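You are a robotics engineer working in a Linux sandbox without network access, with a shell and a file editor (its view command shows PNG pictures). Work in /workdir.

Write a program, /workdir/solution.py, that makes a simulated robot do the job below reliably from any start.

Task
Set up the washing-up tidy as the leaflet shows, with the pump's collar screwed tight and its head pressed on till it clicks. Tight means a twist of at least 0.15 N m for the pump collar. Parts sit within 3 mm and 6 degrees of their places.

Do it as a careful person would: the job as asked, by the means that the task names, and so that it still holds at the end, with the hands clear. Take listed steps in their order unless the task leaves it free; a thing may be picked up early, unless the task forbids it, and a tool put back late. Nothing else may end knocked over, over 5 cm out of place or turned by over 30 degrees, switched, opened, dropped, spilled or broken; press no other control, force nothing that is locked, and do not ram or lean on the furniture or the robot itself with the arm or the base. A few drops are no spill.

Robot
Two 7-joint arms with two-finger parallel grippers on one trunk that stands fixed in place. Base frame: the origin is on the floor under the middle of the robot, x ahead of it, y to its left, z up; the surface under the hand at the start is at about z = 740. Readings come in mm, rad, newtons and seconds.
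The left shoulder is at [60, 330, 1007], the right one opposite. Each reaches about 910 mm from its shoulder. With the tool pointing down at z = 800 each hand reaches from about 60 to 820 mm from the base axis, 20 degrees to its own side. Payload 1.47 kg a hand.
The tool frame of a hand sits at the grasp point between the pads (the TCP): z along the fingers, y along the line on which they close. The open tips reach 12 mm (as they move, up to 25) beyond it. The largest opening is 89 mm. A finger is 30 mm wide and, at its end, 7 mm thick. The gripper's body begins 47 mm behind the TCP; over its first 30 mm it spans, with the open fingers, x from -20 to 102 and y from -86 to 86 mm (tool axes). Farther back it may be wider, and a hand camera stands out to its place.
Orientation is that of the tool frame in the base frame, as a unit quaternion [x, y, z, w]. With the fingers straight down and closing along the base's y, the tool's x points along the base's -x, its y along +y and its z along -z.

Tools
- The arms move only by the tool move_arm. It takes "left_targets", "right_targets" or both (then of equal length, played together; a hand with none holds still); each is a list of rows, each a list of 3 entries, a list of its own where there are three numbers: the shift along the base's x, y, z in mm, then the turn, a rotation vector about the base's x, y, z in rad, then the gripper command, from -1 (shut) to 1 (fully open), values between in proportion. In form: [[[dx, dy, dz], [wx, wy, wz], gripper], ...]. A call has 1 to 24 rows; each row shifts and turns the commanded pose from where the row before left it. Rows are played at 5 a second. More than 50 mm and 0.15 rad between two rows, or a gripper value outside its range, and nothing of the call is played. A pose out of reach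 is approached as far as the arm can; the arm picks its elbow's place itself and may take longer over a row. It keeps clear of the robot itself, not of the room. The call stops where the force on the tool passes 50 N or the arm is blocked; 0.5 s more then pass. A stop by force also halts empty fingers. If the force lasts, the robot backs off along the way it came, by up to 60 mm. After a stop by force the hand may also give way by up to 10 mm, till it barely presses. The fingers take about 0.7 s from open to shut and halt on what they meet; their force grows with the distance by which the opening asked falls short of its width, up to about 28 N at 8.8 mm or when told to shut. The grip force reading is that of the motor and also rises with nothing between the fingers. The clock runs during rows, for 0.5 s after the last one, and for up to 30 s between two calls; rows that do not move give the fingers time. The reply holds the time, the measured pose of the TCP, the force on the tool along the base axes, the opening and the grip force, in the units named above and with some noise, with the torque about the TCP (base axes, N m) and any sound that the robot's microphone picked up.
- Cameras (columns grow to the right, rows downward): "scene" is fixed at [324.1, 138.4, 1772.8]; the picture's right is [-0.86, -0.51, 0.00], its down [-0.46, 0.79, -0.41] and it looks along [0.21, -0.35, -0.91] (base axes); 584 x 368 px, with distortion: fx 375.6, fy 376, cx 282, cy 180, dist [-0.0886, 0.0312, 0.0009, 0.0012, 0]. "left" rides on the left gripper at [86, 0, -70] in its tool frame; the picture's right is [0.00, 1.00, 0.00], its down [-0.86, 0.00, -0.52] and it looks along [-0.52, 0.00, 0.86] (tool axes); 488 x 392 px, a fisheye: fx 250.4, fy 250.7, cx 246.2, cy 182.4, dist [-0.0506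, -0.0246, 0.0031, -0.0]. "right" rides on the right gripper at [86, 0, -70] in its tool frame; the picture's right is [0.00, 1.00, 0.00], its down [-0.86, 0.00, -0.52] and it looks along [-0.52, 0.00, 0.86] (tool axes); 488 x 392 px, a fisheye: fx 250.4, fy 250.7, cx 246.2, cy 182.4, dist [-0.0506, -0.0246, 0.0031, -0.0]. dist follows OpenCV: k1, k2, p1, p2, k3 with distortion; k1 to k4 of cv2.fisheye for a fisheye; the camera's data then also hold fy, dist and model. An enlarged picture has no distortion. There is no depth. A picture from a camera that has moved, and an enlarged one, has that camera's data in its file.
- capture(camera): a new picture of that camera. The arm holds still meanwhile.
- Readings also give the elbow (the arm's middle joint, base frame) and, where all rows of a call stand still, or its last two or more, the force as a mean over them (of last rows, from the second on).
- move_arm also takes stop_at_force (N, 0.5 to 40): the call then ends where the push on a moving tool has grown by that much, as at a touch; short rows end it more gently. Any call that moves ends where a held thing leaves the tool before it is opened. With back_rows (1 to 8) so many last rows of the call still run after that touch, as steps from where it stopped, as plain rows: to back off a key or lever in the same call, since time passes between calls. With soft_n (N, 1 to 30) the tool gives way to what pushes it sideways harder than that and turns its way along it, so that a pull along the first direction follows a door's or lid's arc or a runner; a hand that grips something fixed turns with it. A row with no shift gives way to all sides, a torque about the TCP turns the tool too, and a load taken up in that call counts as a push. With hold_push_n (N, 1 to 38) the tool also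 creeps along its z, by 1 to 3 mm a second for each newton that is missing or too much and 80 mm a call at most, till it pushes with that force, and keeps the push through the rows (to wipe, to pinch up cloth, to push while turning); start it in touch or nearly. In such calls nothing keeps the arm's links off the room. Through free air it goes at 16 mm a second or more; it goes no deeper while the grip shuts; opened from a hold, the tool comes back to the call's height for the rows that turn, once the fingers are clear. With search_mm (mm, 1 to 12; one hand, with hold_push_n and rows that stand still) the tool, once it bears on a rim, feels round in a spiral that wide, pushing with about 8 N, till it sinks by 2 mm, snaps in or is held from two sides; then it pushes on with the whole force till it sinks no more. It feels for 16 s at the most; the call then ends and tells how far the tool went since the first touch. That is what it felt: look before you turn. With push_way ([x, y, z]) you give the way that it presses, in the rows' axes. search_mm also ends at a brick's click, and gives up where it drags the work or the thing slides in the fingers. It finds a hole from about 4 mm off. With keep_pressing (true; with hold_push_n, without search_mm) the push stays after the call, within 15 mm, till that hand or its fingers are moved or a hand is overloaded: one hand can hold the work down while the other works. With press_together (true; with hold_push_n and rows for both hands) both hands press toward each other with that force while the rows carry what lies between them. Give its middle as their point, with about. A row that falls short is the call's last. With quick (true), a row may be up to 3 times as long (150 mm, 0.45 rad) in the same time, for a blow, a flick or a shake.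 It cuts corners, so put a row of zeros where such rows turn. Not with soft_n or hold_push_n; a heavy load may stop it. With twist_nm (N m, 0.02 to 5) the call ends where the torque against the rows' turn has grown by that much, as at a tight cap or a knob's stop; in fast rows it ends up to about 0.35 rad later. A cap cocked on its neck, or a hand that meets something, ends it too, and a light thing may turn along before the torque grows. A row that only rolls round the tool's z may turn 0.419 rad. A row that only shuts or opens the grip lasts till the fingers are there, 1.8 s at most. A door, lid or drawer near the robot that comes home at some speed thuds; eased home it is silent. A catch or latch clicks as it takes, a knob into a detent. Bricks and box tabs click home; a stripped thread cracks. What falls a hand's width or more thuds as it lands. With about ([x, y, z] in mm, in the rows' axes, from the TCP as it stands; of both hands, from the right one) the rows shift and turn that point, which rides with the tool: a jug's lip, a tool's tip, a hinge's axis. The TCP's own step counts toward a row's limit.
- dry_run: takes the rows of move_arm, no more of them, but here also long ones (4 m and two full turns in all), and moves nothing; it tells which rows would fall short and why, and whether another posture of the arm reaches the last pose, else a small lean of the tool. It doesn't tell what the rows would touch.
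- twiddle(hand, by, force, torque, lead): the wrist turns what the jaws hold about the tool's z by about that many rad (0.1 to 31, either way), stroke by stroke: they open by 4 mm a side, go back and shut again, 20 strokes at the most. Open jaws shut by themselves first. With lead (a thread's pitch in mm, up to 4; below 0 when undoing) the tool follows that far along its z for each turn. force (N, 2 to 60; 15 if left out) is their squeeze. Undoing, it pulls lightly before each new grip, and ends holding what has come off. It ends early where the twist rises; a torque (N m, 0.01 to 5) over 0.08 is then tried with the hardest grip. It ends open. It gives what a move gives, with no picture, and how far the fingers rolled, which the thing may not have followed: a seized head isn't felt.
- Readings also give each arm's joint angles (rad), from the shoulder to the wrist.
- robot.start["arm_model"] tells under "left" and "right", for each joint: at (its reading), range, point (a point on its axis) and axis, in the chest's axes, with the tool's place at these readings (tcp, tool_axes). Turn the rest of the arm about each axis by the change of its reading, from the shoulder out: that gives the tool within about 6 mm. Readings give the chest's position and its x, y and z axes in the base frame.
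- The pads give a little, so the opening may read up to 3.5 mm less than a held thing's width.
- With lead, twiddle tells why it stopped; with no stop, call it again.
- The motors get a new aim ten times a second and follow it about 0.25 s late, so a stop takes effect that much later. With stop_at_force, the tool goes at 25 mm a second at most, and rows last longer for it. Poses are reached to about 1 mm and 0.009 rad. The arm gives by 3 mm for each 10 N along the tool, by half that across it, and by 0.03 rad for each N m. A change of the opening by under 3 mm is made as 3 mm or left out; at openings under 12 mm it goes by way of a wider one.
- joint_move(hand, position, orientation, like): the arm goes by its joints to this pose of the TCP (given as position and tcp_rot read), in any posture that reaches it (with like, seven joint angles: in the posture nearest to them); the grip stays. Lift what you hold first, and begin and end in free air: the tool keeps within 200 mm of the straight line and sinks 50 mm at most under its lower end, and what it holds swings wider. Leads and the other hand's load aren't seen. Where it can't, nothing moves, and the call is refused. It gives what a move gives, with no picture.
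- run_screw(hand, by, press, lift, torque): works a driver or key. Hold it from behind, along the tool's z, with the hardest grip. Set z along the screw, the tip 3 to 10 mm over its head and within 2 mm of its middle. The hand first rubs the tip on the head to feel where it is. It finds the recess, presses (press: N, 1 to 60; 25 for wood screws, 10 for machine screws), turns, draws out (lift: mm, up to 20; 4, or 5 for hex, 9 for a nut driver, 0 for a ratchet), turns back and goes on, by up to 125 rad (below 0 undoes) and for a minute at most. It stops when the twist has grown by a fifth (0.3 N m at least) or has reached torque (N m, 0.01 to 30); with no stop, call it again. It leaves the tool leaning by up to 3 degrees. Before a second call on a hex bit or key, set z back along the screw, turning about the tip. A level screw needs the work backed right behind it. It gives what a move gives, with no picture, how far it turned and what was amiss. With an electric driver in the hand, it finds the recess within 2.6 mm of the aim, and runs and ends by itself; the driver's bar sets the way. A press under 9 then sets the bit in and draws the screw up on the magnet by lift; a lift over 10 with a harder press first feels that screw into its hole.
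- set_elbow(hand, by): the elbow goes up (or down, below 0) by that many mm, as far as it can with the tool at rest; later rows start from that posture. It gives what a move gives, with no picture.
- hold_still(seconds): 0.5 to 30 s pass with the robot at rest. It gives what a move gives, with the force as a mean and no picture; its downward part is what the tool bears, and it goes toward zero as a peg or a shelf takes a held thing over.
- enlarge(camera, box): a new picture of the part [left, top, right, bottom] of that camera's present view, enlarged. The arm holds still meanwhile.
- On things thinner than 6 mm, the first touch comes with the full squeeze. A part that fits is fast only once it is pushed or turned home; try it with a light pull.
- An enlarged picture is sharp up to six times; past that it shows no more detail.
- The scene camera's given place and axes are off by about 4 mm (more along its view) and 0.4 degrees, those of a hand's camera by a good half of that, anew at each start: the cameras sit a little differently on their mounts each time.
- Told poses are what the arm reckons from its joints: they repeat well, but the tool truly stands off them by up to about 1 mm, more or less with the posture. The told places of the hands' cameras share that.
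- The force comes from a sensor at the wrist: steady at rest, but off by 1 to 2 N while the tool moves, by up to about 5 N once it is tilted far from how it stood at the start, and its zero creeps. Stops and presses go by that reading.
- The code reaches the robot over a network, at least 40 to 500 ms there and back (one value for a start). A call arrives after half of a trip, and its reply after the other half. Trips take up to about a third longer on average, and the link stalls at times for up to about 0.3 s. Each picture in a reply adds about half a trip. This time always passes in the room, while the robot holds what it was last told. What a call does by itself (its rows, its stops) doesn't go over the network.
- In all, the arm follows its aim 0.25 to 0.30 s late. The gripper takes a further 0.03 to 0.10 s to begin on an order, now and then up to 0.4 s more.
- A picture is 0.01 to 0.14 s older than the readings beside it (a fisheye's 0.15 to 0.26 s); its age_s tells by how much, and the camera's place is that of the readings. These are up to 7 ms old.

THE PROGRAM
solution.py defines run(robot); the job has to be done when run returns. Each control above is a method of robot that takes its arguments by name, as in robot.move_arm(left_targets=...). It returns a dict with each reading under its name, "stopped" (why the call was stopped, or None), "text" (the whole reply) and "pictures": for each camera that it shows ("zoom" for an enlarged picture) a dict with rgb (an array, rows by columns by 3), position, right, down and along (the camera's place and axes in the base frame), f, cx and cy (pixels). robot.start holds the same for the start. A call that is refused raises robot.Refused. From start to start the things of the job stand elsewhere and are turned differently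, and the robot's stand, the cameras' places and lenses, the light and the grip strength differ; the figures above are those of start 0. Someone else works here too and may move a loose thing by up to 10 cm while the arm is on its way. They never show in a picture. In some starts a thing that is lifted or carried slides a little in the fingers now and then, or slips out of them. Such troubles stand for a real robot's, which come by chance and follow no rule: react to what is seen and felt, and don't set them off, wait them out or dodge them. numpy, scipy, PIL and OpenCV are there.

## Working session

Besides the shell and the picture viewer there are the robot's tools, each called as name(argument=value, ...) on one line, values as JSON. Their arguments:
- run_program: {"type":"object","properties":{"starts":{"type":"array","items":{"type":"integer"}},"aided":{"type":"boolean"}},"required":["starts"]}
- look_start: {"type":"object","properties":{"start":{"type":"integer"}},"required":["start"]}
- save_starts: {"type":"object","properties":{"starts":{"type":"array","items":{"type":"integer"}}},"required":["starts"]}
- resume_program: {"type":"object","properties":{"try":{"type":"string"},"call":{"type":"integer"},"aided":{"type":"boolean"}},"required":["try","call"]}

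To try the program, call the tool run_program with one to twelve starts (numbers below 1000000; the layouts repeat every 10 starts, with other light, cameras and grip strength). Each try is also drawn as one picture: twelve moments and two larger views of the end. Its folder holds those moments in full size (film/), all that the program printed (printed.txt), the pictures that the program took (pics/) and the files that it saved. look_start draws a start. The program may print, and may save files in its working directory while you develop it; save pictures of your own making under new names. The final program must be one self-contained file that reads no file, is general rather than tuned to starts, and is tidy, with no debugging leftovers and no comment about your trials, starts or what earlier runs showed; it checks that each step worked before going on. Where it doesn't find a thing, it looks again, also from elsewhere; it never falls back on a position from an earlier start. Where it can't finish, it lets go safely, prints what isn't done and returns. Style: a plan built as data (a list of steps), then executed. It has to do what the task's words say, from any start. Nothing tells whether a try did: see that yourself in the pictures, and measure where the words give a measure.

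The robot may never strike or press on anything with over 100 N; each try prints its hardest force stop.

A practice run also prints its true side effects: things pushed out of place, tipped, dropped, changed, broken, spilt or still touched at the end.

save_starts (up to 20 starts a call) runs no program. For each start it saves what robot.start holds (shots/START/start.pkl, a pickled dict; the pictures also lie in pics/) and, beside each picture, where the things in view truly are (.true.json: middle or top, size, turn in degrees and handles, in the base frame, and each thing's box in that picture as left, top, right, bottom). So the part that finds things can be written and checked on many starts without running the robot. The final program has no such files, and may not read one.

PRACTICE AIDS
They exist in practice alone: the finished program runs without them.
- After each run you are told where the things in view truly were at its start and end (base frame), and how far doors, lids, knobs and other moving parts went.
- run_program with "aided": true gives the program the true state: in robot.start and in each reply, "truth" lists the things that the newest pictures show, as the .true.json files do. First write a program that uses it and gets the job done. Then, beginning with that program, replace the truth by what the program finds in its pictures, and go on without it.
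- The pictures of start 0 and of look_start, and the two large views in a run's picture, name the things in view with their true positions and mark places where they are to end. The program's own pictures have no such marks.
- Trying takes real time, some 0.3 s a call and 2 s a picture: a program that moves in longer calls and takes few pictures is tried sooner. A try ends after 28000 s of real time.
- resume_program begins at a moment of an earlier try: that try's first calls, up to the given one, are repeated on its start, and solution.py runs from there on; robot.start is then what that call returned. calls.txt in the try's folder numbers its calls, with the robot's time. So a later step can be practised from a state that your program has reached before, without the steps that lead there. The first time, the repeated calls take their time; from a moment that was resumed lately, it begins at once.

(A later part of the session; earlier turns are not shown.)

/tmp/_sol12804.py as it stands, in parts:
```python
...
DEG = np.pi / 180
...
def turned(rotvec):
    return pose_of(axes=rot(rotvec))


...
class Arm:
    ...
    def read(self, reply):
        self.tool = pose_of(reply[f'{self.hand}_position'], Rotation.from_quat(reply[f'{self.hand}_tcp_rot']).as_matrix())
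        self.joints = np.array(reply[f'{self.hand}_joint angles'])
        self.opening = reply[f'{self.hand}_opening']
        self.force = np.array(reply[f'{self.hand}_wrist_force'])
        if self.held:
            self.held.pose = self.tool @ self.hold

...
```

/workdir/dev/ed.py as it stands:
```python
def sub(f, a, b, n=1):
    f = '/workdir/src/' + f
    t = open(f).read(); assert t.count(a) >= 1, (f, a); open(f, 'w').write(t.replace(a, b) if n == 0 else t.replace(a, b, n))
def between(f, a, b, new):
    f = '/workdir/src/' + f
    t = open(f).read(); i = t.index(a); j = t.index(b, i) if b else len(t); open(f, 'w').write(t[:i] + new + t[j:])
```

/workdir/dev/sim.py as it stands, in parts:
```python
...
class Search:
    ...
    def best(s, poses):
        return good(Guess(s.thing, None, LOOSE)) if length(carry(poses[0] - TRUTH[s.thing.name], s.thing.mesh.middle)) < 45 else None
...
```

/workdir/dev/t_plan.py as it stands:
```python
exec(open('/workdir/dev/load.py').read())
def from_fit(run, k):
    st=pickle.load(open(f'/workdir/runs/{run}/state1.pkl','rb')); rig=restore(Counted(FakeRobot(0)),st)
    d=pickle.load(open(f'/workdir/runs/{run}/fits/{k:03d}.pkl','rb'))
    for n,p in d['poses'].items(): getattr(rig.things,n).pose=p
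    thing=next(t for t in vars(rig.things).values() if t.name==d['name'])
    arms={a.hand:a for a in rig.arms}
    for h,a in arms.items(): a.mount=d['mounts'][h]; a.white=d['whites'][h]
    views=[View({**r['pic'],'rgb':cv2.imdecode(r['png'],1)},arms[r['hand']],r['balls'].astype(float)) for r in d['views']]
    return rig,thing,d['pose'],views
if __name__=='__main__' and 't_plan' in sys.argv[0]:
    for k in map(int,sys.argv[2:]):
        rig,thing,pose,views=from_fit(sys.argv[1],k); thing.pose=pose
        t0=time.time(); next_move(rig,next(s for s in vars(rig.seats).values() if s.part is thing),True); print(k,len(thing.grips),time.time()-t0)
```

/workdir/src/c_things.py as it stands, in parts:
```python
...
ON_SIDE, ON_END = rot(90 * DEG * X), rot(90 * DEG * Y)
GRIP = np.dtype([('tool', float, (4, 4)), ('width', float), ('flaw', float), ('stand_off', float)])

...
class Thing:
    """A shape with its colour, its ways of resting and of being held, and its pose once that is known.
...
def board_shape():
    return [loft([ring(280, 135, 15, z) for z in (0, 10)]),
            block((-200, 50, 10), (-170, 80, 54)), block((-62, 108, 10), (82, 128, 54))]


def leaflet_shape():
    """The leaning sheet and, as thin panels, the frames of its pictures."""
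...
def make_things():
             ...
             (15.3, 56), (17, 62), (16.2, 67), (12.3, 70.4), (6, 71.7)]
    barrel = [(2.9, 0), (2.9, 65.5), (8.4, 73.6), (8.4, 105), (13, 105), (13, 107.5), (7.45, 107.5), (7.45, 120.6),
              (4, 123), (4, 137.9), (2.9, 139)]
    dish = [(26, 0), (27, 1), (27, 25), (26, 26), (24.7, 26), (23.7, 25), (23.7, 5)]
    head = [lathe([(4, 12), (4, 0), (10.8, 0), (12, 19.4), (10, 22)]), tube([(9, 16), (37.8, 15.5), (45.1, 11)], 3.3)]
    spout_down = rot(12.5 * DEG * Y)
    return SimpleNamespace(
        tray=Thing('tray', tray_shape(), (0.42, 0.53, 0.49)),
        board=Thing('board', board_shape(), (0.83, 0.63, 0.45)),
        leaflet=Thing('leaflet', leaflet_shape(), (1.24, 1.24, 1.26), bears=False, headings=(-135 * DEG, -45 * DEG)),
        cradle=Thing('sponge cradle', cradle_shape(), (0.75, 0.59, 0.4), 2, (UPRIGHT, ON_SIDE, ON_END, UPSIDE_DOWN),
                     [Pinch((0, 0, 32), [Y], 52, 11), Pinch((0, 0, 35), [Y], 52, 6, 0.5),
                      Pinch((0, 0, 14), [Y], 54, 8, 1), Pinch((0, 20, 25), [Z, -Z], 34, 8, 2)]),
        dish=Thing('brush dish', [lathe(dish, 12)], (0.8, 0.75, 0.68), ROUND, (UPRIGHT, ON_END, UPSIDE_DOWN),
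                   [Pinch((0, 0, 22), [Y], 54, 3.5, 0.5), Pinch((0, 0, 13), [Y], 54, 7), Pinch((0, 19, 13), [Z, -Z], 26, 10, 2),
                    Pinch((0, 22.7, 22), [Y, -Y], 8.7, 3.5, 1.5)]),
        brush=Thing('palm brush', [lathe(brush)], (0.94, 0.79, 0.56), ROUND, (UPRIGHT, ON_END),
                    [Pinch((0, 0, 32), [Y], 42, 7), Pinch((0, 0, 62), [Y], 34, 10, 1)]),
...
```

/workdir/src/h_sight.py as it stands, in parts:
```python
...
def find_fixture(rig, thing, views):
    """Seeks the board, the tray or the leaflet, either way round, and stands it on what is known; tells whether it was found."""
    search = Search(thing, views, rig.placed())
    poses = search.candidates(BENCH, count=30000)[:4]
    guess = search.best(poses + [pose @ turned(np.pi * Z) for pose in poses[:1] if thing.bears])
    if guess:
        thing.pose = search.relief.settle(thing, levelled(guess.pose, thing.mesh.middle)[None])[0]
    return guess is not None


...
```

```bash
cd /workdir; cat > /tmp/e.py <<'EOF'
exec(open('dev/ed.py').read())
sub('c_things.py', """        board=Thing('board', board_shape(), (0.83, 0.63, 0.45)),
        leaflet=Thing('leaflet', leaflet_shape(), (1.24, 1.24, 1.26), bears=False, headings=(-135 * DEG, -45 * DEG)),""",
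"""        board=Thing('board', board_shape(), (0.83, 0.63, 0.45), headings=FACING),
        leaflet=Thing('leaflet', leaflet_shape(), (1.24, 1.24, 1.26), bears=False, headings=FACING),""")
sub('c_things.py', """GRIP = np.dtype(""", """FACING = (-135 * DEG, -45 * DEG)    # the headings at which a thing has its front toward the robot
GRIP = np.dtype(""")
sub('h_sight.py', """    \"\"\"Seeks the board, the tray or the leaflet, either way round, and stands it on what is known; tells whether it was found.\"\"\"""",
"""    \"\"\"Seeks the board, the tray or the leaflet, and stands it on what is known; tells whether it was found.\"\"\"""")
sub('h_sight.py', """    guess = search.best(poses + [pose @ turned(np.pi * Z) for pose in poses[:1] if thing.bears])""",
"""    guess = search.best(poses + [pose @ turned(np.pi * Z) for pose in poses[:1] if thing.headings != FACING])""")
EOF
python3 /tmp/e.py; python3 dev/build.py; cat dev/t_over.py; cat dev/sim.py
```

```text
2324 lines
exec(open('/workdir/dev/t_seq.py').read())
NOTES=[]
def note(s,g): NOTES.append('%.0f:%.2f/%.0f'%(heading(g.pose[:3,0])/DEG,g.score,g.gain))
def show(*a): pass
rng=np.random.default_rng(int(sys.argv[2]))
for d in sys.argv[3:]:
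    if not os.path.exists(d+'/fits/000.pkl'): continue
    r=pickle.load(open(d+'/fits/000.pkl','rb')); n=int(d.split('start')[1])%10
    true=layout(n).things; rig=Rig(FakeRobot(n)); arms={a.hand:a for a in rig.arms}
    for a in rig.arms:
        a.white=r['whites'][a.hand]; a.mount=pose_of(rng.normal(size=3)*1.3*float(sys.argv[1]),rot(rng.normal(size=3)*0.14*DEG*float(sys.argv[1])))
    views=[View({**v['pic'],'rgb':cv2.imdecode(v['png'],1)},arms[v['hand']],v['balls'].astype(float)) for v in r['views']]
    out=[]
    for k in ('board','tray','leaflet'):
        NOTES.clear(); t=getattr(rig.things,k); ok=find_fixture(rig,t,views)
        if not ok: out.append(k+' MISSING '+' '.join(NOTES)); break
        e=twist_between(getattr(true,k).pose,t.pose,t.mesh.middle)
        out.append('%s %s%.0fmm %.1fdeg [%s]'%(k[0],'WRONG '*bool(length(e[:3])>12 and k!='leaflet' or length(e[3:])>0.1),length(e[:3]),length(e[3:])/DEG,' '.join(NOTES) if k!='leaflet' else NOTES[0]))
    _print(d[5:],' | '.join(out),flush=True)
"""Kinematic stand-in for the robot, with perfect sight, to fuzz the planning."""
exec(open('/workdir/dev/t_seq.py').read())
import io, contextlib
TRUTH, STATS, OUT = {}, {}, []
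def log(*a): OUT.append(' '.join(map(str, a)))
def print(*a, **k): OUT.append('>>> ' + ' '.join(map(str, a))); STATS.setdefault('say', []).append(' '.join(map(str, a)))
def show(*a): pass
def note(*a): pass
def verdict(rig): pass
def skip_step(rig, k, step): log('STEP', k, step.title); return k == 0
def count(k): STATS[k] = STATS.get(k, 0) + 1
def true_hit(rig, arm, joints):
    room = rig.room(arm); g = room.to_other_arm(arm.balls(joints)).min()
    if g < 0: log('   ARMS TOUCH %.0f' % g); count('arms touch')
def fake_call(rig, control, **a):
    count('calls'); stopped = None
    if control == 'joint_move':
        arm = next(x for x in rig.arms if x.hand == a['hand']); true_hit(rig, arm, np.linspace(arm.joints, a['like'], 20))
        arm.joints = np.array(a['like']); arm.tool = pose_of(a['position'], Rotation.from_quat(a['orientation']).as_matrix()); count('joint moves')
        if arm.held and DROPS.get(arm.held.name) and RNG.random() < 0.7 and STATS.get('lifted') is arm.held and arm.joints is not None:
            DROPS[arm.held.name] -= 1; t = arm.held; TRUTH[t.name] = drop_pose(rig, t, t.middle); arm.held = None; arm.opening = 0; t.lose()
            log('   DROP', t.name, np.round(carry(TRUTH[t.name], t.mesh.middle)), np.round(TRUTH[t.name][2, :3], 2)); raise Setback('slipped (put in by the test)')
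    elif control == 'move_arm':
        arm = next(x for x in rig.arms if x.hand + '_targets' in a); rows = a[arm.hand + '_targets']; tool = arm.tool
        for shift, turn, order in rows: tool = pose_of(tool[:3, 3] + shift, rot(turn) @ tool[:3, :3])
        if a.get('stop_at_force') == 4: tool = shifted(tool, 8 * Z); stopped = 'force'
        if not np.allclose(tool, arm.tool):
            (j,), (ok,) = arm.solve(tool[None], arm.joints)
            if not ok: (j,), (ok,) = arm.solve(tool[None], j)
            if not ok: log('   UNREACHED', np.round(j, 2)); count('unreached')
            true_hit(rig, arm, j[None])
            if PRESSED.get('thing'): TRUTH[PRESSED['thing'].name] = shifted(TRUTH[PRESSED['thing'].name], (tool - arm.tool)[:3, 3] * (1, 1, 0))
            arm.joints, arm.tool = j, tool
        arm.opening = (order + 1) * 44 if order > -1 else GRIPW.get(arm.hand, 0)
        if order > -1: GRIPW.pop(arm.hand, None)
    elif control == 'twiddle': stopped = 'torque'
    for arm in rig.arms:
        if arm.held: TRUTH[arm.held.name] = arm.held.pose = arm.tool @ arm.hold; STATS['lifted'] = arm.held
    return stopped
GRIPW, DROPS, PRESSED = {}, {}, {}
Rig.call = fake_call
_close = close_on
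def close_on(rig, arm, thing, at, grip):
    GRIPW[arm.hand] = 0; o = rig.open_to
    def open_to(arm_, opening):
        if opening == 0: GRIPW[arm.hand] = grip['width'] - 1
        o(arm_, opening)
    rig.open_to = open_to
    try: _close(rig, arm, thing, at, grip)
    finally: del rig.open_to
def push_down(rig, arm, depth, most): rig.clicks += 1
def snap(rig, arm, points):
    local = carry(inv(arm.tool @ CAMERA), points.mean(axis=0)[None])[0]
    if angle_between(local, Z) > 50 * DEG: count('no picture'); log('   NO PICTURE', arm.hand); return None
    return SimpleNamespace(eye=(arm.tool @ CAMERA)[:3, 3], arm=arm)
Rig.snap = snap
_watch = Rig.watch
def watch(rig, arm, *a, **k):
    ok = _watch(rig, arm, *a, **k)
    if not ok: count('no view'); log('   NO VIEW', arm.hand)
    return ok
Rig.watch = watch
def good(g): g.closure = 1; g.pose = TRUTH[g.thing.name]; g.scores, g.shares, g.spans = np.ones(2), np.ones(2), np.ones(2); return g
def fit(guesses, *a, **k): return [good(g) for g in guesses]
def refit(g, *a): return good(g)
class Search:
    def __init__(s, thing, views, others): s.thing = thing
    def candidates(s, *a, **k): p = TRUTH[s.thing.name]; MERITS[id(p)] = 1; return [p]
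    def best(s, poses):
        return good(Guess(s.thing, None, LOOSE)) if length(carry(poses[0] - TRUTH[s.thing.name], s.thing.mesh.middle)) < 45 else None
def guess_hold(rig, arm, views): return Guess(arm.held, arm.held.pose, LOOSE)
_find = find_route
def find_route(arm, room, goal, count=14):
    t0 = time.process_time(); r = _find(arm, room, goal, count)
    if count == 14:
        STATS['route s'] = round(STATS.get('route s', 0) + time.process_time() - t0, 1)
        if r is None: globals()['count']('no route')
        else:
            path = np.vstack([np.linspace(a, b, int(strides(a, b)) + 3) for a, b in itertools.pairwise([arm.joints, *r])])
            balls = arm.balls(path); small = balls[0, :, 3] < 30
            g = (room.tree.query(balls[:, small, :3], distance_upper_bound=70)[0] - balls[:, small, 3]).min(axis=1)
            far = strides(path[:, None], path[[0, -1]]).min(axis=1) > 5
            if far.any() and g[far].min() < 22: STATS.setdefault('tight', []).append((round(g[far].min()), 'L' * bool(arm.held)))
    return r
def drop_pose(rig, t, near, spread=45):
    """A random resting pose near a point that penetrates nothing."""
    others = [SimpleNamespace(pose=TRUTH[o.name], skin=o.skin, bears=o.bears) for o in vars(rig.things).values() if o is not t and o.name in TRUTH]
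    relief = Relief(others); tree = cKDTree(np.vstack([carry(o.pose, o.skin) for o in others]))
    while True:
        rest = t.rests[RNG.integers(len(t.rests))] if spread or RNG.random() < 0.25 else t.rests[0]
        xy = near[:2] + RNG.normal(size=2) * spread if spread else near[:2] + RNG.uniform((-140, -290), (230, 370))
        p = relief.settle(t, (pose_of((*xy, 0), rot(RNG.uniform(0, 6.3) * Z)) @ rest)[None])[0]
        pts = carry(p, t.skin[::3]); gap = pts[:, 2] - relief.heights[relief.cells(pts)]; low = pts[:, 2].min()
        floor = relief.heights[relief.cells(pts)]
        if low < 751 and gap.min() > -1 and np.median(floor) > low - 2 and relief.admits(t, p) and tree.query(pts[pts[:, 2] > low + 4])[0].min() > 1.5: return p
def simulate(seed, drops=0, fresh=False):
    global RNG
    RNG = np.random.default_rng(seed); rig = layout(seed % 10); TRUTH.clear(); STATS.clear(); OUT.clear(); GRIPW.clear(); DROPS.clear()
    rig.robot = Counted(rig.robot); parts = [getattr(rig.things, k) for k in ('cradle', 'dish', 'brush', 'flask', 'collar', 'head')]
    for t in vars(rig.things).values():
        if not (fresh and t in parts): TRUTH[t.name] = t.pose
    for t in parts if fresh else ():
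        TRUTH[t.name] = t.pose = drop_pose(rig, t, rig.things.tray.middle, 0)
    names = [t.name for t in vars(rig.things).values() if t.pinches]
    for _ in range(drops): k = names[RNG.integers(8)]; DROPS[k] = DROPS.get(k, 0) + 1
    with rig.keeping_above(TALLEST): single_out(rig, rig.things.collar, [rig.things.collar.pose])
    globals()['maybe_resumed'] = lambda r: rig
    t0 = time.process_time(); run(FakeRobot(0)); STATS.pop('lifted', 0); said = [s for s in STATS.pop('say') if 'by the test' not in s]
    os.makedirs('/tmp/sim', exist_ok=True); open(f'/tmp/sim/{seed}.txt', 'w').write('\n'.join(OUT))
    _print(seed, 'OK  ' if 'set up' in said[-1] else 'FAIL', '%.0fs' % (time.process_time() - t0), STATS, list(dict.fromkeys(s[:110] for s in said[:-1])), flush=True)
    return rig
if 'sim.py' in sys.argv[0]:
    drops, fresh = int(sys.argv[1]), int(sys.argv[2])
    for seed in range(int(sys.argv[3]), int(sys.argv[4])): simulate(seed, drops, fresh)
```

```bash
cd /workdir; cat dev/hooks.py; cat src/a_geometry.py | head -120
```

```text
# ======================================================== development only
import pickle, time, re, os, traceback
from PIL import Image
np.set_printoptions(suppress=True, linewidth=200, precision=2)
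SHOWN, MERITS, NOTED, LAST = [], {}, [], {}
_LOG = []
def log(*a):
    if not _LOG: _LOG.append(open('log.txt', 'w') if not os.getcwd().rstrip('/') == '/workdir' else __import__('sys').stdout)
    print(*a, file=_LOG[0], flush=True)
_print = print
def print(*a, **k):
    if 'file' not in k and _LOG and _LOG[0].name == 'log.txt': log('>>>', *a)
    _print(*a, **k)
def describe(m):
    a, b = m.start @ m.grip['tool'], m.end @ m.grip['tool']
    f = lambda t: 'tilt %.0f az %.0f cam %.0f' % (angle_between(t[:3, 2], -Z) / DEG, heading(t[:3, 2]) / DEG, heading(t[:3, 0]) / DEG)
    return '%s cost %.1f w %.0f flaw %.1f %s | %s -> %s at %s up %s' % (m.arm.hand, m.cost, m.grip['width'], m.grip['flaw'], m.kind, f(a), f(b), np.round(m.end[:3, 3]), np.round(m.end[:3, 2], 1))
def overlay(v, mesh, pose, others):
    im = np.clip(v.rgb * 1.3, 0, 255).astype('u1').copy()
    for u in v.project(carry(pose, v.outline(mesh, pose, 300, others)[0]))[0]:
        cv2.circle(im, (int(round(u[0])), int(round(u[1]))), 1, (255, 0, 255), -1)
    up = -v.pose[2, :2]
    k = int(round(np.arctan2(up[0], up[1]) / (np.pi / 2))) % 4
    return np.ascontiguousarray(np.rot90(im, -k))
def note(search, g):
    NOTED.append('t%.0f s%.2f C%.2f g%.0f c%.2f' % (angle_between(g.pose[:3, 2], Z) / DEG, g.score, g.closure, g.gain, search.rate(g.pose[None], 2.0)[1][0]))
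def show(g, views, others, bad=False):
    n = len(SHOWN); SHOWN.append(g.thing.name)
    log('   [%d]%s %s mid %s tilt %.1f yaw %.1f score %.2f C %.2f %s share %s moved %.1f' % (n, ' BAD' * bool(bad), g.thing.name, np.round(g.middle, 1), angle_between(g.pose[:3, 2], Z) / DEG, heading(g.pose[:3, 0]) / DEG, g.score, g.closure, g.scores, g.shares,
        length(g.middle - g.thing.middle) if g.thing.pose is not None else -1), '{%s}' % ' | '.join(NOTED) if len(NOTED) > 1 or (bad and NOTED) else '')
    NOTED.clear()
    if views and _LOG[0].name == 'log.txt':
        os.makedirs('fits', exist_ok=True)
        Image.fromarray(np.hstack([cv2.resize(overlay(v, *g.body, others), (488, 488)) for v in views[:6]])).save('fits/%03d.jpg' % n, quality=88)
        pickle.dump(dict(name=g.thing.name, pose=g.pose, views=[v.raw for v in views], poses={k: t.pose for k, t in vars(LAST['rig'].things).items()}, mounts={a.hand: a.mount for a in LAST['rig'].arms}, whites={a.hand: a.white for a in LAST['rig'].arms}), open('fits/%03d.pkl' % n, 'wb'))
_V0 = View.__init__
def _vinit(s, p, a, b):
    _V0(s, p, a, b); s.raw = dict(hand=a.hand, pic={k: v for k, v in p.items() if k != 'rgb'}, png=cv2.imencode('.png', p['rgb'])[1], balls=b.astype('f4'))
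View.__init__ = _vinit
NAMES = {'tidy tray': 'tray', 'tidy parts board': 'board', 'sponge cradle': 'cradle', 'brush dish': 'dish', 'palm brush': 'brush', 'square flask': 'flask', 'pump barrel': 'barrel', 'pump collar': 'collar', 'pump head': 'head', 'cloth rail': 'rail'}
def watch_reply(rig, control, arguments, reply):
    LAST['t'] = reply.get('t'); LAST['rig'] = rig
    heard = reply['text'].partition('heard:')[2].split('\n')[0]
    stop = reply['stopped'] or ''
    if heard or (stop and not ('as much as was asked' in stop and arguments.get('stop_at_force', 0) <= 4)) or control == 'twiddle' or 'search_mm' in arguments:
        extra = [l for l in reply['text'].split('\n') if re.match('fingers|strokes|search|felt', l)]
        log('   ! call %d t %.0f' % (rig.robot.n, reply['t']), control, arguments.get('stop_at_force', ''), stop[:150], 'HEARD' * bool(heard), heard, *extra)
        if 'search_mm' in arguments: log(reply['text'].split('\n')[-3:])
class Counted:
    def __init__(s, robot): s.r, s.n, s.start, s.Refused = robot, 0, {**RESUME['start'], 'pictures': RESUME['lens']} if RESUME else robot.start, robot.Refused
    def __getattr__(s, name):
        f = getattr(s.r, name)
        def g(**k):
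            r = f(**k); s.n += 1
            return r
        return g
RESUME = None
def skip_step(rig, k, step):
    if RESUME and k < RESUME['step']: return True
    st = {'poses': {n: t.pose for n, t in vars(rig.things).items()}, 'lasts': {n: t.last for n, t in vars(rig.things).items()}, 'riders': {n: [r.name for r in t.riders] for n, t in vars(rig.things).items()},
          'mounts': [a.mount for a in rig.arms], 'whites': [a.white for a in rig.arms], 'orders': [a.order for a in rig.arms], 'joints': [a.joints for a in rig.arms], 'call': rig.robot.n, 'step': k,
          'start': {n: v for n, v in rig.robot.start.items() if n != 'pictures'}, 'lens': {a.hand: {**a.lens, 'rgb': np.zeros(a.lens['rgb'].shape[:2] + (0,))} for a in rig.arms}}
    pickle.dump(st, open('state%d.pkl' % k, 'wb')); log('STEP', k, step.title, 'call', rig.robot.n, 't', LAST.get('t'), 'cpu %.0f' % time.process_time())
def restore(robot, st):
    robot.start = {**st['start'], 'pictures': st['lens']}; robot.n = st['call']
    rig = Rig(robot); by = {t.name: t for t in vars(rig.things).values()}
    for n, p in st['poses'].items():
        t = getattr(rig.things, n); t.pose, t.last, t.riders = p, st['lasts'][n], {by[r] for r in st['riders'][n]}
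    for a, m, o, w, j in zip(rig.arms, st['mounts'], st['orders'], st['whites'], st['joints']): a.mount, a.order, a.white, a.joints = m, o, w, j; a.tool = a.tools(j[None])[0]
    rig.floor = TABLE; LAST['rig'] = rig
    return rig
def maybe_resumed(rig):
    log('start')
    if not RESUME: return rig
    rig = restore(rig.robot, RESUME); rig.call('hold_still', seconds=0.5)
    return rig
def meddle(at, seat, attempt): return at
def verdict(rig): log('END call', rig.robot.n, 't', LAST.get('t'), 'cpu %.0f' % time.process_time())
"""Sets up the washing-up tidy as its leaflet shows.

The parts are found and measured by fitting their shapes to the pictures of the hand cameras.
Grips and paths are chosen with a model of the arms and of the things on the bench.
Lengths are in mm and angles in rad; a pose is a 4 x 4 matrix.
"""
import itertools
from contextlib import contextmanager, suppress
from dataclasses import dataclass, replace
from functools import cached_property, lru_cache, partial
from operator import attrgetter, itemgetter
from types import SimpleNamespace

import cv2
import numpy as np
from scipy.sparse.csgraph import dijkstra
from scipy.spatial import Delaunay, cKDTree
from scipy.spatial.transform import Rotation

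X, Y, Z = np.eye(3)
DEG = np.pi / 180


# ---------------------------------------------------------------- poses

def length(v):
    return np.linalg.norm(v, axis=-1)


def unit(v):
    return np.asarray(v, float) / np.maximum(length(v), 1e-9)[..., None]


def rot(rotvec):
    return Rotation.from_rotvec(rotvec).as_matrix()


def rotvec_of(matrix):
    return Rotation.from_matrix(matrix).as_rotvec()


def pose_of(position=(0, 0, 0), axes=np.eye(3)):
    """A pose, or a stack of poses from stacks of positions or axes."""
    pose = np.zeros(np.broadcast_shapes(np.shape(position)[:-1], np.shape(axes)[:-2]) + (4, 4))
    pose[..., :3, :3], pose[..., :3, 3], pose[..., 3, 3] = axes, position, 1
    return pose


def turned(rotvec):
    return pose_of(axes=rot(rotvec))


def inv(pose):
    return np.linalg.inv(pose)


def carry(pose, points):
    """Points given in the frame `pose`, in its parent frame; for a stack of poses, a stack of them."""
    origin = pose[:3, 3] if pose.ndim == 2 else pose[..., None, :3, 3]
    return np.asarray(points) @ pose[..., :3, :3].swapaxes(-1, -2) + origin


def shifted(pose, shift):
    return pose_of(shift) @ pose


def backed(tool, by):
    """The tool's pose drawn back along its fingers."""
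    return tool @ pose_of(np.multiply.outer(by, -Z))


def spins(count):
    """Turns about z, evenly spread round the circle."""
    return turned(np.outer(np.arange(count) * 2 * np.pi / count, Z))


def twisted(pose, twist, pivot):
    """The pose turned by twist[3:] about `pivot` and shifted by twist[:3]."""
    return pose_of(pivot + twist[:3]) @ turned(twist[3:]) @ pose_of(-pivot) @ pose


def twist_between(before, after, point):
    """The shift of a point of a body, and the body's turn, from one pose to another."""
    return np.hstack([carry(after, point) - carry(before, point), rotvec_of(after[:3, :3] @ before[:3, :3].T)])


def angle_between(a, b):
    return np.arccos(np.clip((unit(a) * unit(b)).sum(axis=-1), -1, 1))


def turn_onto(a, b):
    """The shortest rotation vector that turns direction a into direction b."""
    return unit(np.cross(a, b)) * angle_between(a, b)


def levelled(pose, pivot):
    """The pose stood upright about a point of its own."""
    return pose_of(carry(pose, pivot), rot(heading(pose[:3, 0]) * Z)) @ pose_of(-pivot)


def spread_ways(count):
    """Directions spread evenly over all sides."""
    heights, turns = np.linspace(-1, 1, 2 * count + 1)[1::2], 2.4 * np.arange(count)
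    return np.column_stack([np.sqrt(1 - heights ** 2)[:, None] * np.column_stack([np.cos(turns), np.sin(turns)]), heights])


def heading(direction):
    return np.arctan2(direction[..., 1], direction[..., 0])


def wrapped(angle, period=2 * np.pi):
    return (angle + period / 2) % period - period / 2


# ---------------------------------------------------------------- meshes

class Mesh:
    """Triangles, with the edges that can show in a picture."""

    def __init__(self, *pieces):
```

```bash
cd /workdir; export OMP_NUM_THREADS=1 OPENBLAS_NUM_THREADS=1; cp solution.py /tmp/solution_over.py; cat dev/t_seq.py | head -40; (python3 dev/t_over.py 1 3 runs/056_* runs/053_start125 runs/038_start115 runs/036_start105 > /tmp/over.txt 2>&1 &) ; ls runs/056_start145; grep -n "STEP 7" -A60 runs/056_start145/log.txt | cut -c1-200 | head -90
```

```text
exec(open('/workdir/dev/t_why.py').read())
import json
P=pickle.load(open('/workdir/dev/poses.pkl','rb'))
def layout(n):
    rig=Rig(FakeRobot(n)); th=rig.things; rig.floor=TABLE
    T={}
    for f in glob.glob(f'/workdir/shots/{n}/pics/*.true.json'):
        d=json.load(open(f)); d=d if isinstance(d,list) else d.get('things',d)
        for t in d:
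            if t['name'] in NAMES: T[NAMES[t['name']]]=t
    x,y=T['tray']['centre'][:2]; R=rot(-90*DEG*Z)
    th.tray.pose=pose_of((x,y,750),R); th.board.pose=pose_of((x+25,y,740),R)
    th.leaflet.pose=P[n]['poses']['leaflet'] if n in P else shifted(P[0]['poses']['leaflet'],(50,0,0))
    th.rail.pose=rig.seats.rail_holder.pose; th.barrel.pose=rig.seats.barrel_holder.pose
    for k in ('cradle','dish','brush','flask','collar','head'):
        t=getattr(th,k)
        if n in P and T[k]['tilt']>2: t.pose=P[n]['poses'][k]
        else: t.pose=pose_of(T[k]['centre'],rot(T[k]['yaw']*DEG*Z))@pose_of(-t.mesh.middle)
    for a in rig.arms: a.joints=PARKED.copy(); a.tool=a.tools(PARKED[None])[0]
    return rig
if 't_seq' in sys.argv[0]:
  for n in map(int,sys.argv[1:]):
    rig=layout(n); print('== layout',n)
    for k in ('cradle','dish','brush','flask','barrel','collar','head','rail'):
        seat=getattr(rig.seats,k); t0=time.time()
        m=plan_move({arm: rig.room(arm, seat.part, parked=True) for arm in rig.arms}, seat, rig.things.board)
        if m.cost>3: print(' ',k,describe(m) if m.kind else None,'%.0fs'%(time.time()-t0))
        if m.cost>10:
            m=plan_move({arm: rig.room(arm, seat.part, rig.things.rail, parked=True) for arm in rig.arms}, seat, rig.things.board)
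            print('      without rail',describe(m) if m.kind else None)
        seat.part.pose=seat.pose
calls.txt
film
film.png
fits
log.txt
pics
printed.txt
solution.py
state0.pkl
state1.pkl
state2.pkl
state3.pkl
state4.pkl
state5.pkl
state6.pkl
state7.pkl
117:STEP 7 press the pump head on till it clicks call 313 t 650.1 cpu 134
118-  move pump head left cost 12.9 w 24 flaw 0.7 seat | tilt 45 az -37 cam -37 -> tilt 45 az -120 cam -120 at [611.  -9. 905.] up [0. 0. 1.]
119-   [56] BAD pump head mid [874.2 -19.2 754.1] tilt 7.1 yaw -7.4 score 0.11 C 0.07 [0.13 0.09] share [1. 1.] moved 3.9 {t7 s0.11 C0.07 g-43 c0.40 | t74 s0.13 C0.01 g-7 c0.53 | t53 s0.41 C0.04 g29 c
120->>> press the pump head on till it clicks: the pump head is not where it was
121-  seek pump head [([957.0, -8.0, 752.0], 0.58), ([956.0, -8.0, 759.0], 0.41), ([960.0, -9.0, 752.0], 0.4)]
122-   [57] pump head mid [957.1  -7.5 751.7] tilt 0.0 yaw -10.1 score 0.84 C 0.82 [0.86 0.84] share [1. 1.] moved -1.0 {t0 s0.84 C0.80 g224 c0.90 | t0 s0.84 C0.80 g224 c0.90 | t0 s0.84 C0.80 g224 c0.
123-  move cloth rail left cost 52.6 w 6 flaw 0.0 set down | tilt 60 az -0 cam -90 -> tilt 30 az -90 cam -0 at [567.  72. 756.] up [0. 1. 0.]
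124-   [58] cloth rail mid [753.8 -99.5 823.1] tilt 0.3 yaw -90.5 score 0.67 C 0.68 [0.76 0.6 ] share [0.75 0.69] moved 1.1 {t0 s0.69 C0.67 g411 c0.81 | t0 s0.68 C0.66 g402 c0.82}
125-   gripped 6.0 of 6.0 off [-0.5  0.3  0.6] force [1.4 1.3 1. ]
126-   [59] cloth rail mid [753.1 -98.6 878.7] tilt 0.3 yaw -90.9 score 0.76 C 0.63 [0.79 0.75] share [0.91 0.68] moved 0.9 
127-  move cloth rail left cost 48.8 w 6 flaw 0.0 set down | tilt 60 az -1 cam -91 -> tilt 30 az -90 cam 0 at [567.  72. 756.] up [0. 1. 0.]
128-   bears at [ 0.5  0.1 -3.2 -0.  -0.1  0. ] force [0.8 0.9 1.6]
129->>> press the pump head on till it clicks: there is no way to move the pump head
130-  seek pump head [([958.0, -8.0, 751.0], 0.6), ([956.0, -6.0, 750.0], 0.37), ([937.0, -4.0, 770.0], 0.36)]
131-   [60] pump head mid [957.2  -7.4 751.5] tilt 0.1 yaw -9.9 score 0.85 C 0.83 [0.88 0.84] share [1. 1.] moved -1.0 {t0 s0.84 C0.83 g230 c0.98 | t0 s0.84 C0.83 g230 c0.98 | t0 s0.84 C0.82 g230 c0.9
132->>> press the pump head on till it clicks: there is no way to move the pump head
133-  seek pump head [([958.0, -8.0, 752.0], 0.59), ([956.0, -8.0, 760.0], 0.39), ([943.0, -6.0, 769.0], 0.37)]
134-   [61] pump head mid [957.   -7.3 751.5] tilt 0.1 yaw -9.9 score 0.83 C 0.81 [0.87 0.82] share [1. 1.] moved -1.0 {t0 s0.82 C0.78 g225 c0.97 | t0 s0.82 C0.78 g225 c0.97 | t0 s0.60 C0.48 g147 c0.8
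135->>> press the pump head on till it clicks: there is no way to move the pump head
136-  seek pump head [([958.0, -8.0, 751.0], 0.58), ([937.0, -3.0, 770.0], 0.36), ([939.0, -6.0, 770.0], 0.36)]
137-   [62] pump head mid [957.1  -7.6 751.4] tilt 0.1 yaw -10.0 score 0.83 C 0.80 [0.86 0.82] share [1. 1.] moved -1.0 {t0 s0.82 C0.77 g221 c0.97 | t0 s0.82 C0.77 g221 c0.97 | t0 s0.82 C0.77 g221 c0.
138->>> press the pump head on till it clicks: there is no way to move the pump head
139-  seek pump head [([957.0, -8.0, 751.0], 0.57), ([939.0, -0.0, 770.0], 0.37), ([949.0, -20.0, 752.0], 0.37)]
140-   [63] pump head mid [957.   -7.5 751.6] tilt 0.1 yaw -9.9 score 0.83 C 0.80 [0.87 0.82] share [1. 1.] moved -1.0 {t0 s0.83 C0.77 g227 c0.97 | t0 s0.83 C0.77 g227 c0.97 | t0 s0.61 C0.56 g140 c0.9
141->>> press the pump head on till it clicks: there is no way to move the pump head
142-  seek pump head [([958.0, -7.0, 751.0], 0.59), ([956.0, -9.0, 758.0], 0.38), ([937.0, -5.0, 769.0], 0.37)]
143-   [64] pump head mid [957.   -7.2 751.5] tilt 0.1 yaw -10.0 score 0.83 C 0.79 [0.86 0.83] share [1. 1.] moved -1.0 {t0 s0.82 C0.77 g222 c0.96 | t0 s0.82 C0.77 g222 c0.96 | t0 s0.61 C0.55 g142 c0.
144->>> press the pump head on till it clicks: there is no way to move the pump head
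145-  seek pump head [([958.0, -7.0, 751.0], 0.59), ([948.0, -19.0, 752.0], 0.36), ([937.0, -1.0, 770.0], 0.36)]
146-   [65] pump head mid [957.   -7.3 751.5] tilt 0.1 yaw -9.9 score 0.84 C 0.84 [0.88 0.83] share [1. 1.] moved -1.0 {t0 s0.84 C0.82 g232 c0.97 | t0 s0.84 C0.82 g232 c0.97 | t0 s0.60 C0.56 g139 c0.8
147->>> press the pump head on till it clicks: there is no way to move the pump head
148->>> Not done: press the pump head on till it clicks; point the spout at the cradle; stand the cloth rail in its holes; set the cloth rail upright; check that all still sits; draw the hands back
149-END call 437 t 922.7 cpu 205
```

View /workdir/runs/056_start145/film.png

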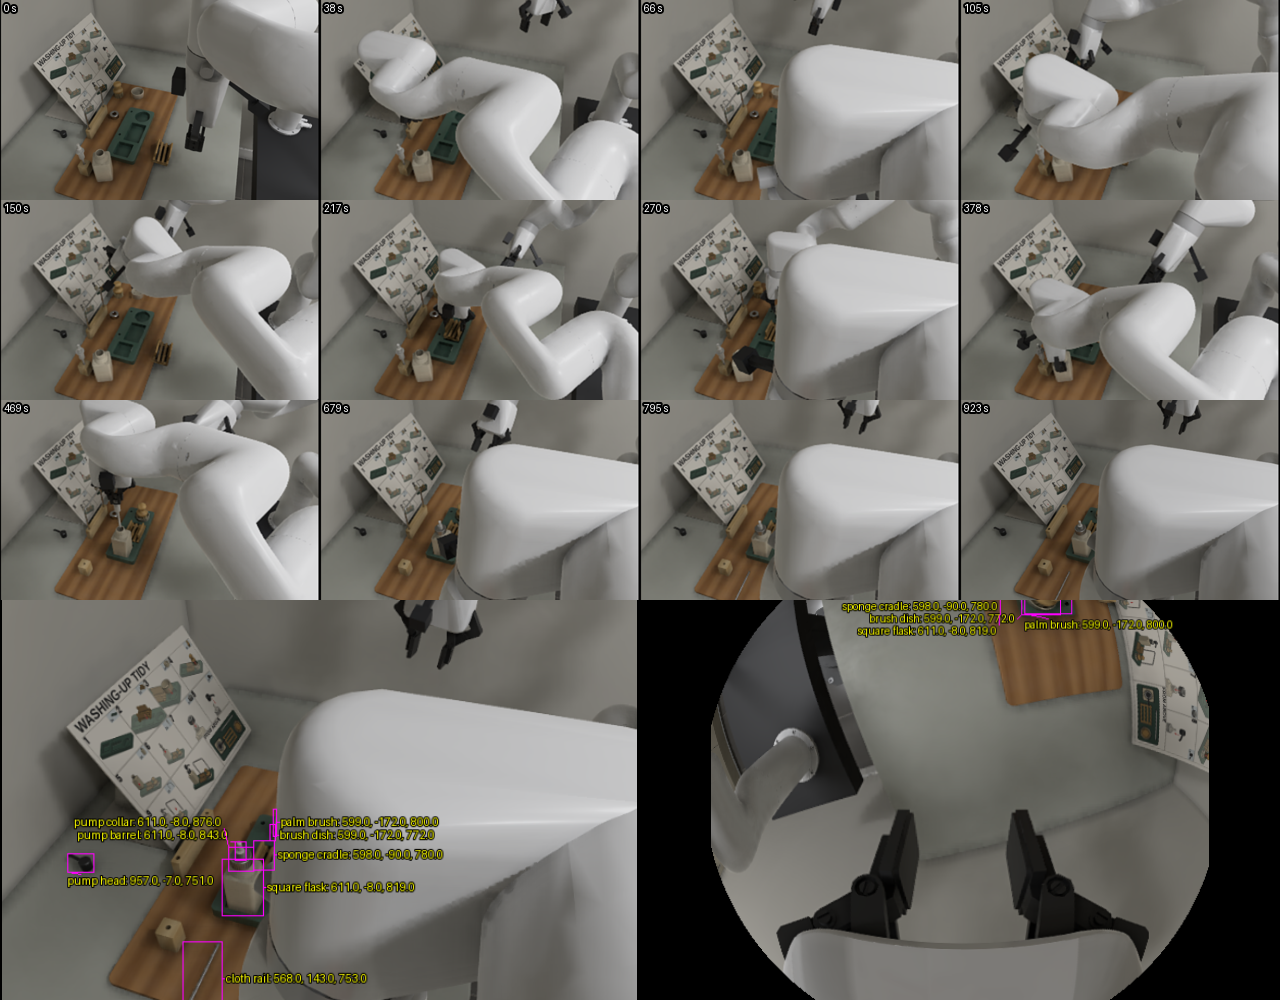

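```bash
cd /workdir; grep -n "STEP 7" -A8 runs/036_start105/log.txt | cut -c1-200 | head -20; ls runs | tail -5; cat dev/t_why.py | head -40; cat dev/build.py
```

```text
116:STEP 7 press the pump head on till it clicks call 293 t 601.3 cpu 107
117-  move pump head left cost 12.4 w 24 flaw 0.7 seat | tilt 45 az -37 cam -37 -> tilt 45 az -120 cam -120 at [611.  -7. 904.] up [0. 0. 1.]
118-   [56] pump head mid [934.5 -45.8 753.1] tilt 0.0 yaw -18.2 score 0.71 [0.76 0.7 ] share [0.78 1.  ] moved 64.4 {t6 s0.10 g-47 c0.48 | t0 s0.50 g104 c0.90 | t0 s0.45 g94 c0.89 | t0 s0.44 g93 c0.8
119-   changed [ 59.49 -24.75   1.35   0.     0.    -0.19]
120->>> press the pump head on till it clicks: there is no way to move the pump head
121-  seek pump head [([935.0, -46.0, 750.0], 0.51), ([922.0, -42.0, 770.0], 0.38), ([932.0, -45.0, 751.0], 0.36)]
122-   [57] pump head mid [935.1 -45.5 751.3] tilt 0.0 yaw -18.3 score 0.80 [0.81 0.81] share [1. 1.] moved -1.0 {t0 s0.80 g213 c0.98 | t0 s0.80 g213 c0.98 | t0 s0.80 g213 c0.98 | t0 s0.55 g122 c0.92 
123->>> press the pump head on till it clicks: there is no way to move the pump head
124-  seek pump head [([936.0, -46.0, 751.0], 0.5), ([923.0, -41.0, 770.0], 0.4), ([922.0, -44.0, 769.0], 0.34)]
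056_start145
056_start146
056_start147
056_start148
056_start149
exec(open('/workdir/dev/t_plan.py').read())
def why(rig,thing,*but):
    for arm in rig.arms:
        room=rig.room(arm,thing,*but,parked=True); rise=room.rise(thing,thing.pose)
        G=thing.grips; var=(thing.pose@spins(thing.sides))
        tools=(var[None]@G['tool'][:,None]).reshape(-1,4,4); g=np.repeat(G,thing.sides)
        ok=tools[:,2,2]<0.1
        ok&=np.array([ (carry(t,hand_balls(round(w))[:,:3])[:,2]-hand_balls(round(w))[:,3]).min()>TABLE+1 for t,w in zip(tools,g['width'])])
        tools,g=tools[ok],g[ok]
        j,v=arm.solve(tools); away=withdrawn(tools,g['stand_off']); above=shifted(tools,rise*Z)
        v1=arm.solve(away,j)[1]; v2=arm.solve(above,j)[1]
        cl=lambda T,f: np.array([room.clearance(moved_balls(t[None],hand_balls(f(w))))[0] for t,w in zip(T,g['width'])])
        c0=cl(tools,gap_for); c1=cl(away,gap_for); c2=cl(above,round); c3=room.clearance(arm.limb_balls(j))
        print(arm.hand,'rise',rise,'n',len(tools),'ik',v.sum(),'ik all',(v&v1&v2).sum(),'| hand at',(c0>.8).sum(),'away',((c0>.8)&(c1>.8)).sum(),'above',((c0>.8)&(c1>.8)&(c2>.8)).sum(),'| ik+hand',(v&(c0>.8)).sum(),(v&v1&v2&(c0>.8)).sum(),(v&v1&v2&(c0>.8)&(c1>.8)&(c2>.8)).sum(),'limbs',(v&v1&v2&(c0>.8)&(c1>.8)&(c2>.8)&(c3>.8)).sum())
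        score=np.where(v,np.minimum(c0,10),-99)
        for i in np.argsort(-score)[:4]: print('    w %.0f flaw %.1f tilt %.0f az %.0f cam %.0f ik %d%d%d gaps %.1f %.1f %.1f %.1f'%(g['width'][i],g['flaw'][i],angle_between(tools[i,:3,2],-Z)/DEG,heading(tools[i,:3,2])/DEG,heading(tools[i,:3,0])/DEG,v[i],v1[i],v2[i],c0[i],c1[i],c2[i],c3[i]),j[i])
def from_state(run,k): return restore(Counted(FakeRobot(0)),pickle.load(open(f'/workdir/runs/{run}/state{k}.pkl','rb')))
if 't_why' in sys.argv[0]:
    rig=from_state(sys.argv[1],int(sys.argv[2])); th=rig.things; t=getattr(th,sys.argv[3])
    print({k:np.round(x.middle).tolist() for k,x in vars(th).items() if x.pose is not None}, 'tilt', angle_between(t.pose[:3,2],Z)/DEG)
    why(rig,t); print('without rail'); why(rig,t,th.rail)
import sys, glob, re, pickle
final = '--final' in sys.argv
text = ''.join(open(f).read() for f in sorted(glob.glob('/workdir/src/*.py')))
if final:
    text = ''.join(l for l in text.splitlines(True) if not l.rstrip().endswith('# dev'))
else:
    text += open('/workdir/dev/hooks.py').read()
    for f in sys.argv[1:]:
        if f.endswith('.pkl'):
            text += 'RESUME = pickle.loads(%r)\n' % open(f, 'rb').read(); print('resume at call', pickle.load(open(f, 'rb'))['call'])
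        else: text += open(f).read()
open('/workdir/solution.py', 'w').write(text)
compile(text, 'solution.py', 'exec'); print(len(text.splitlines()), 'lines')
```

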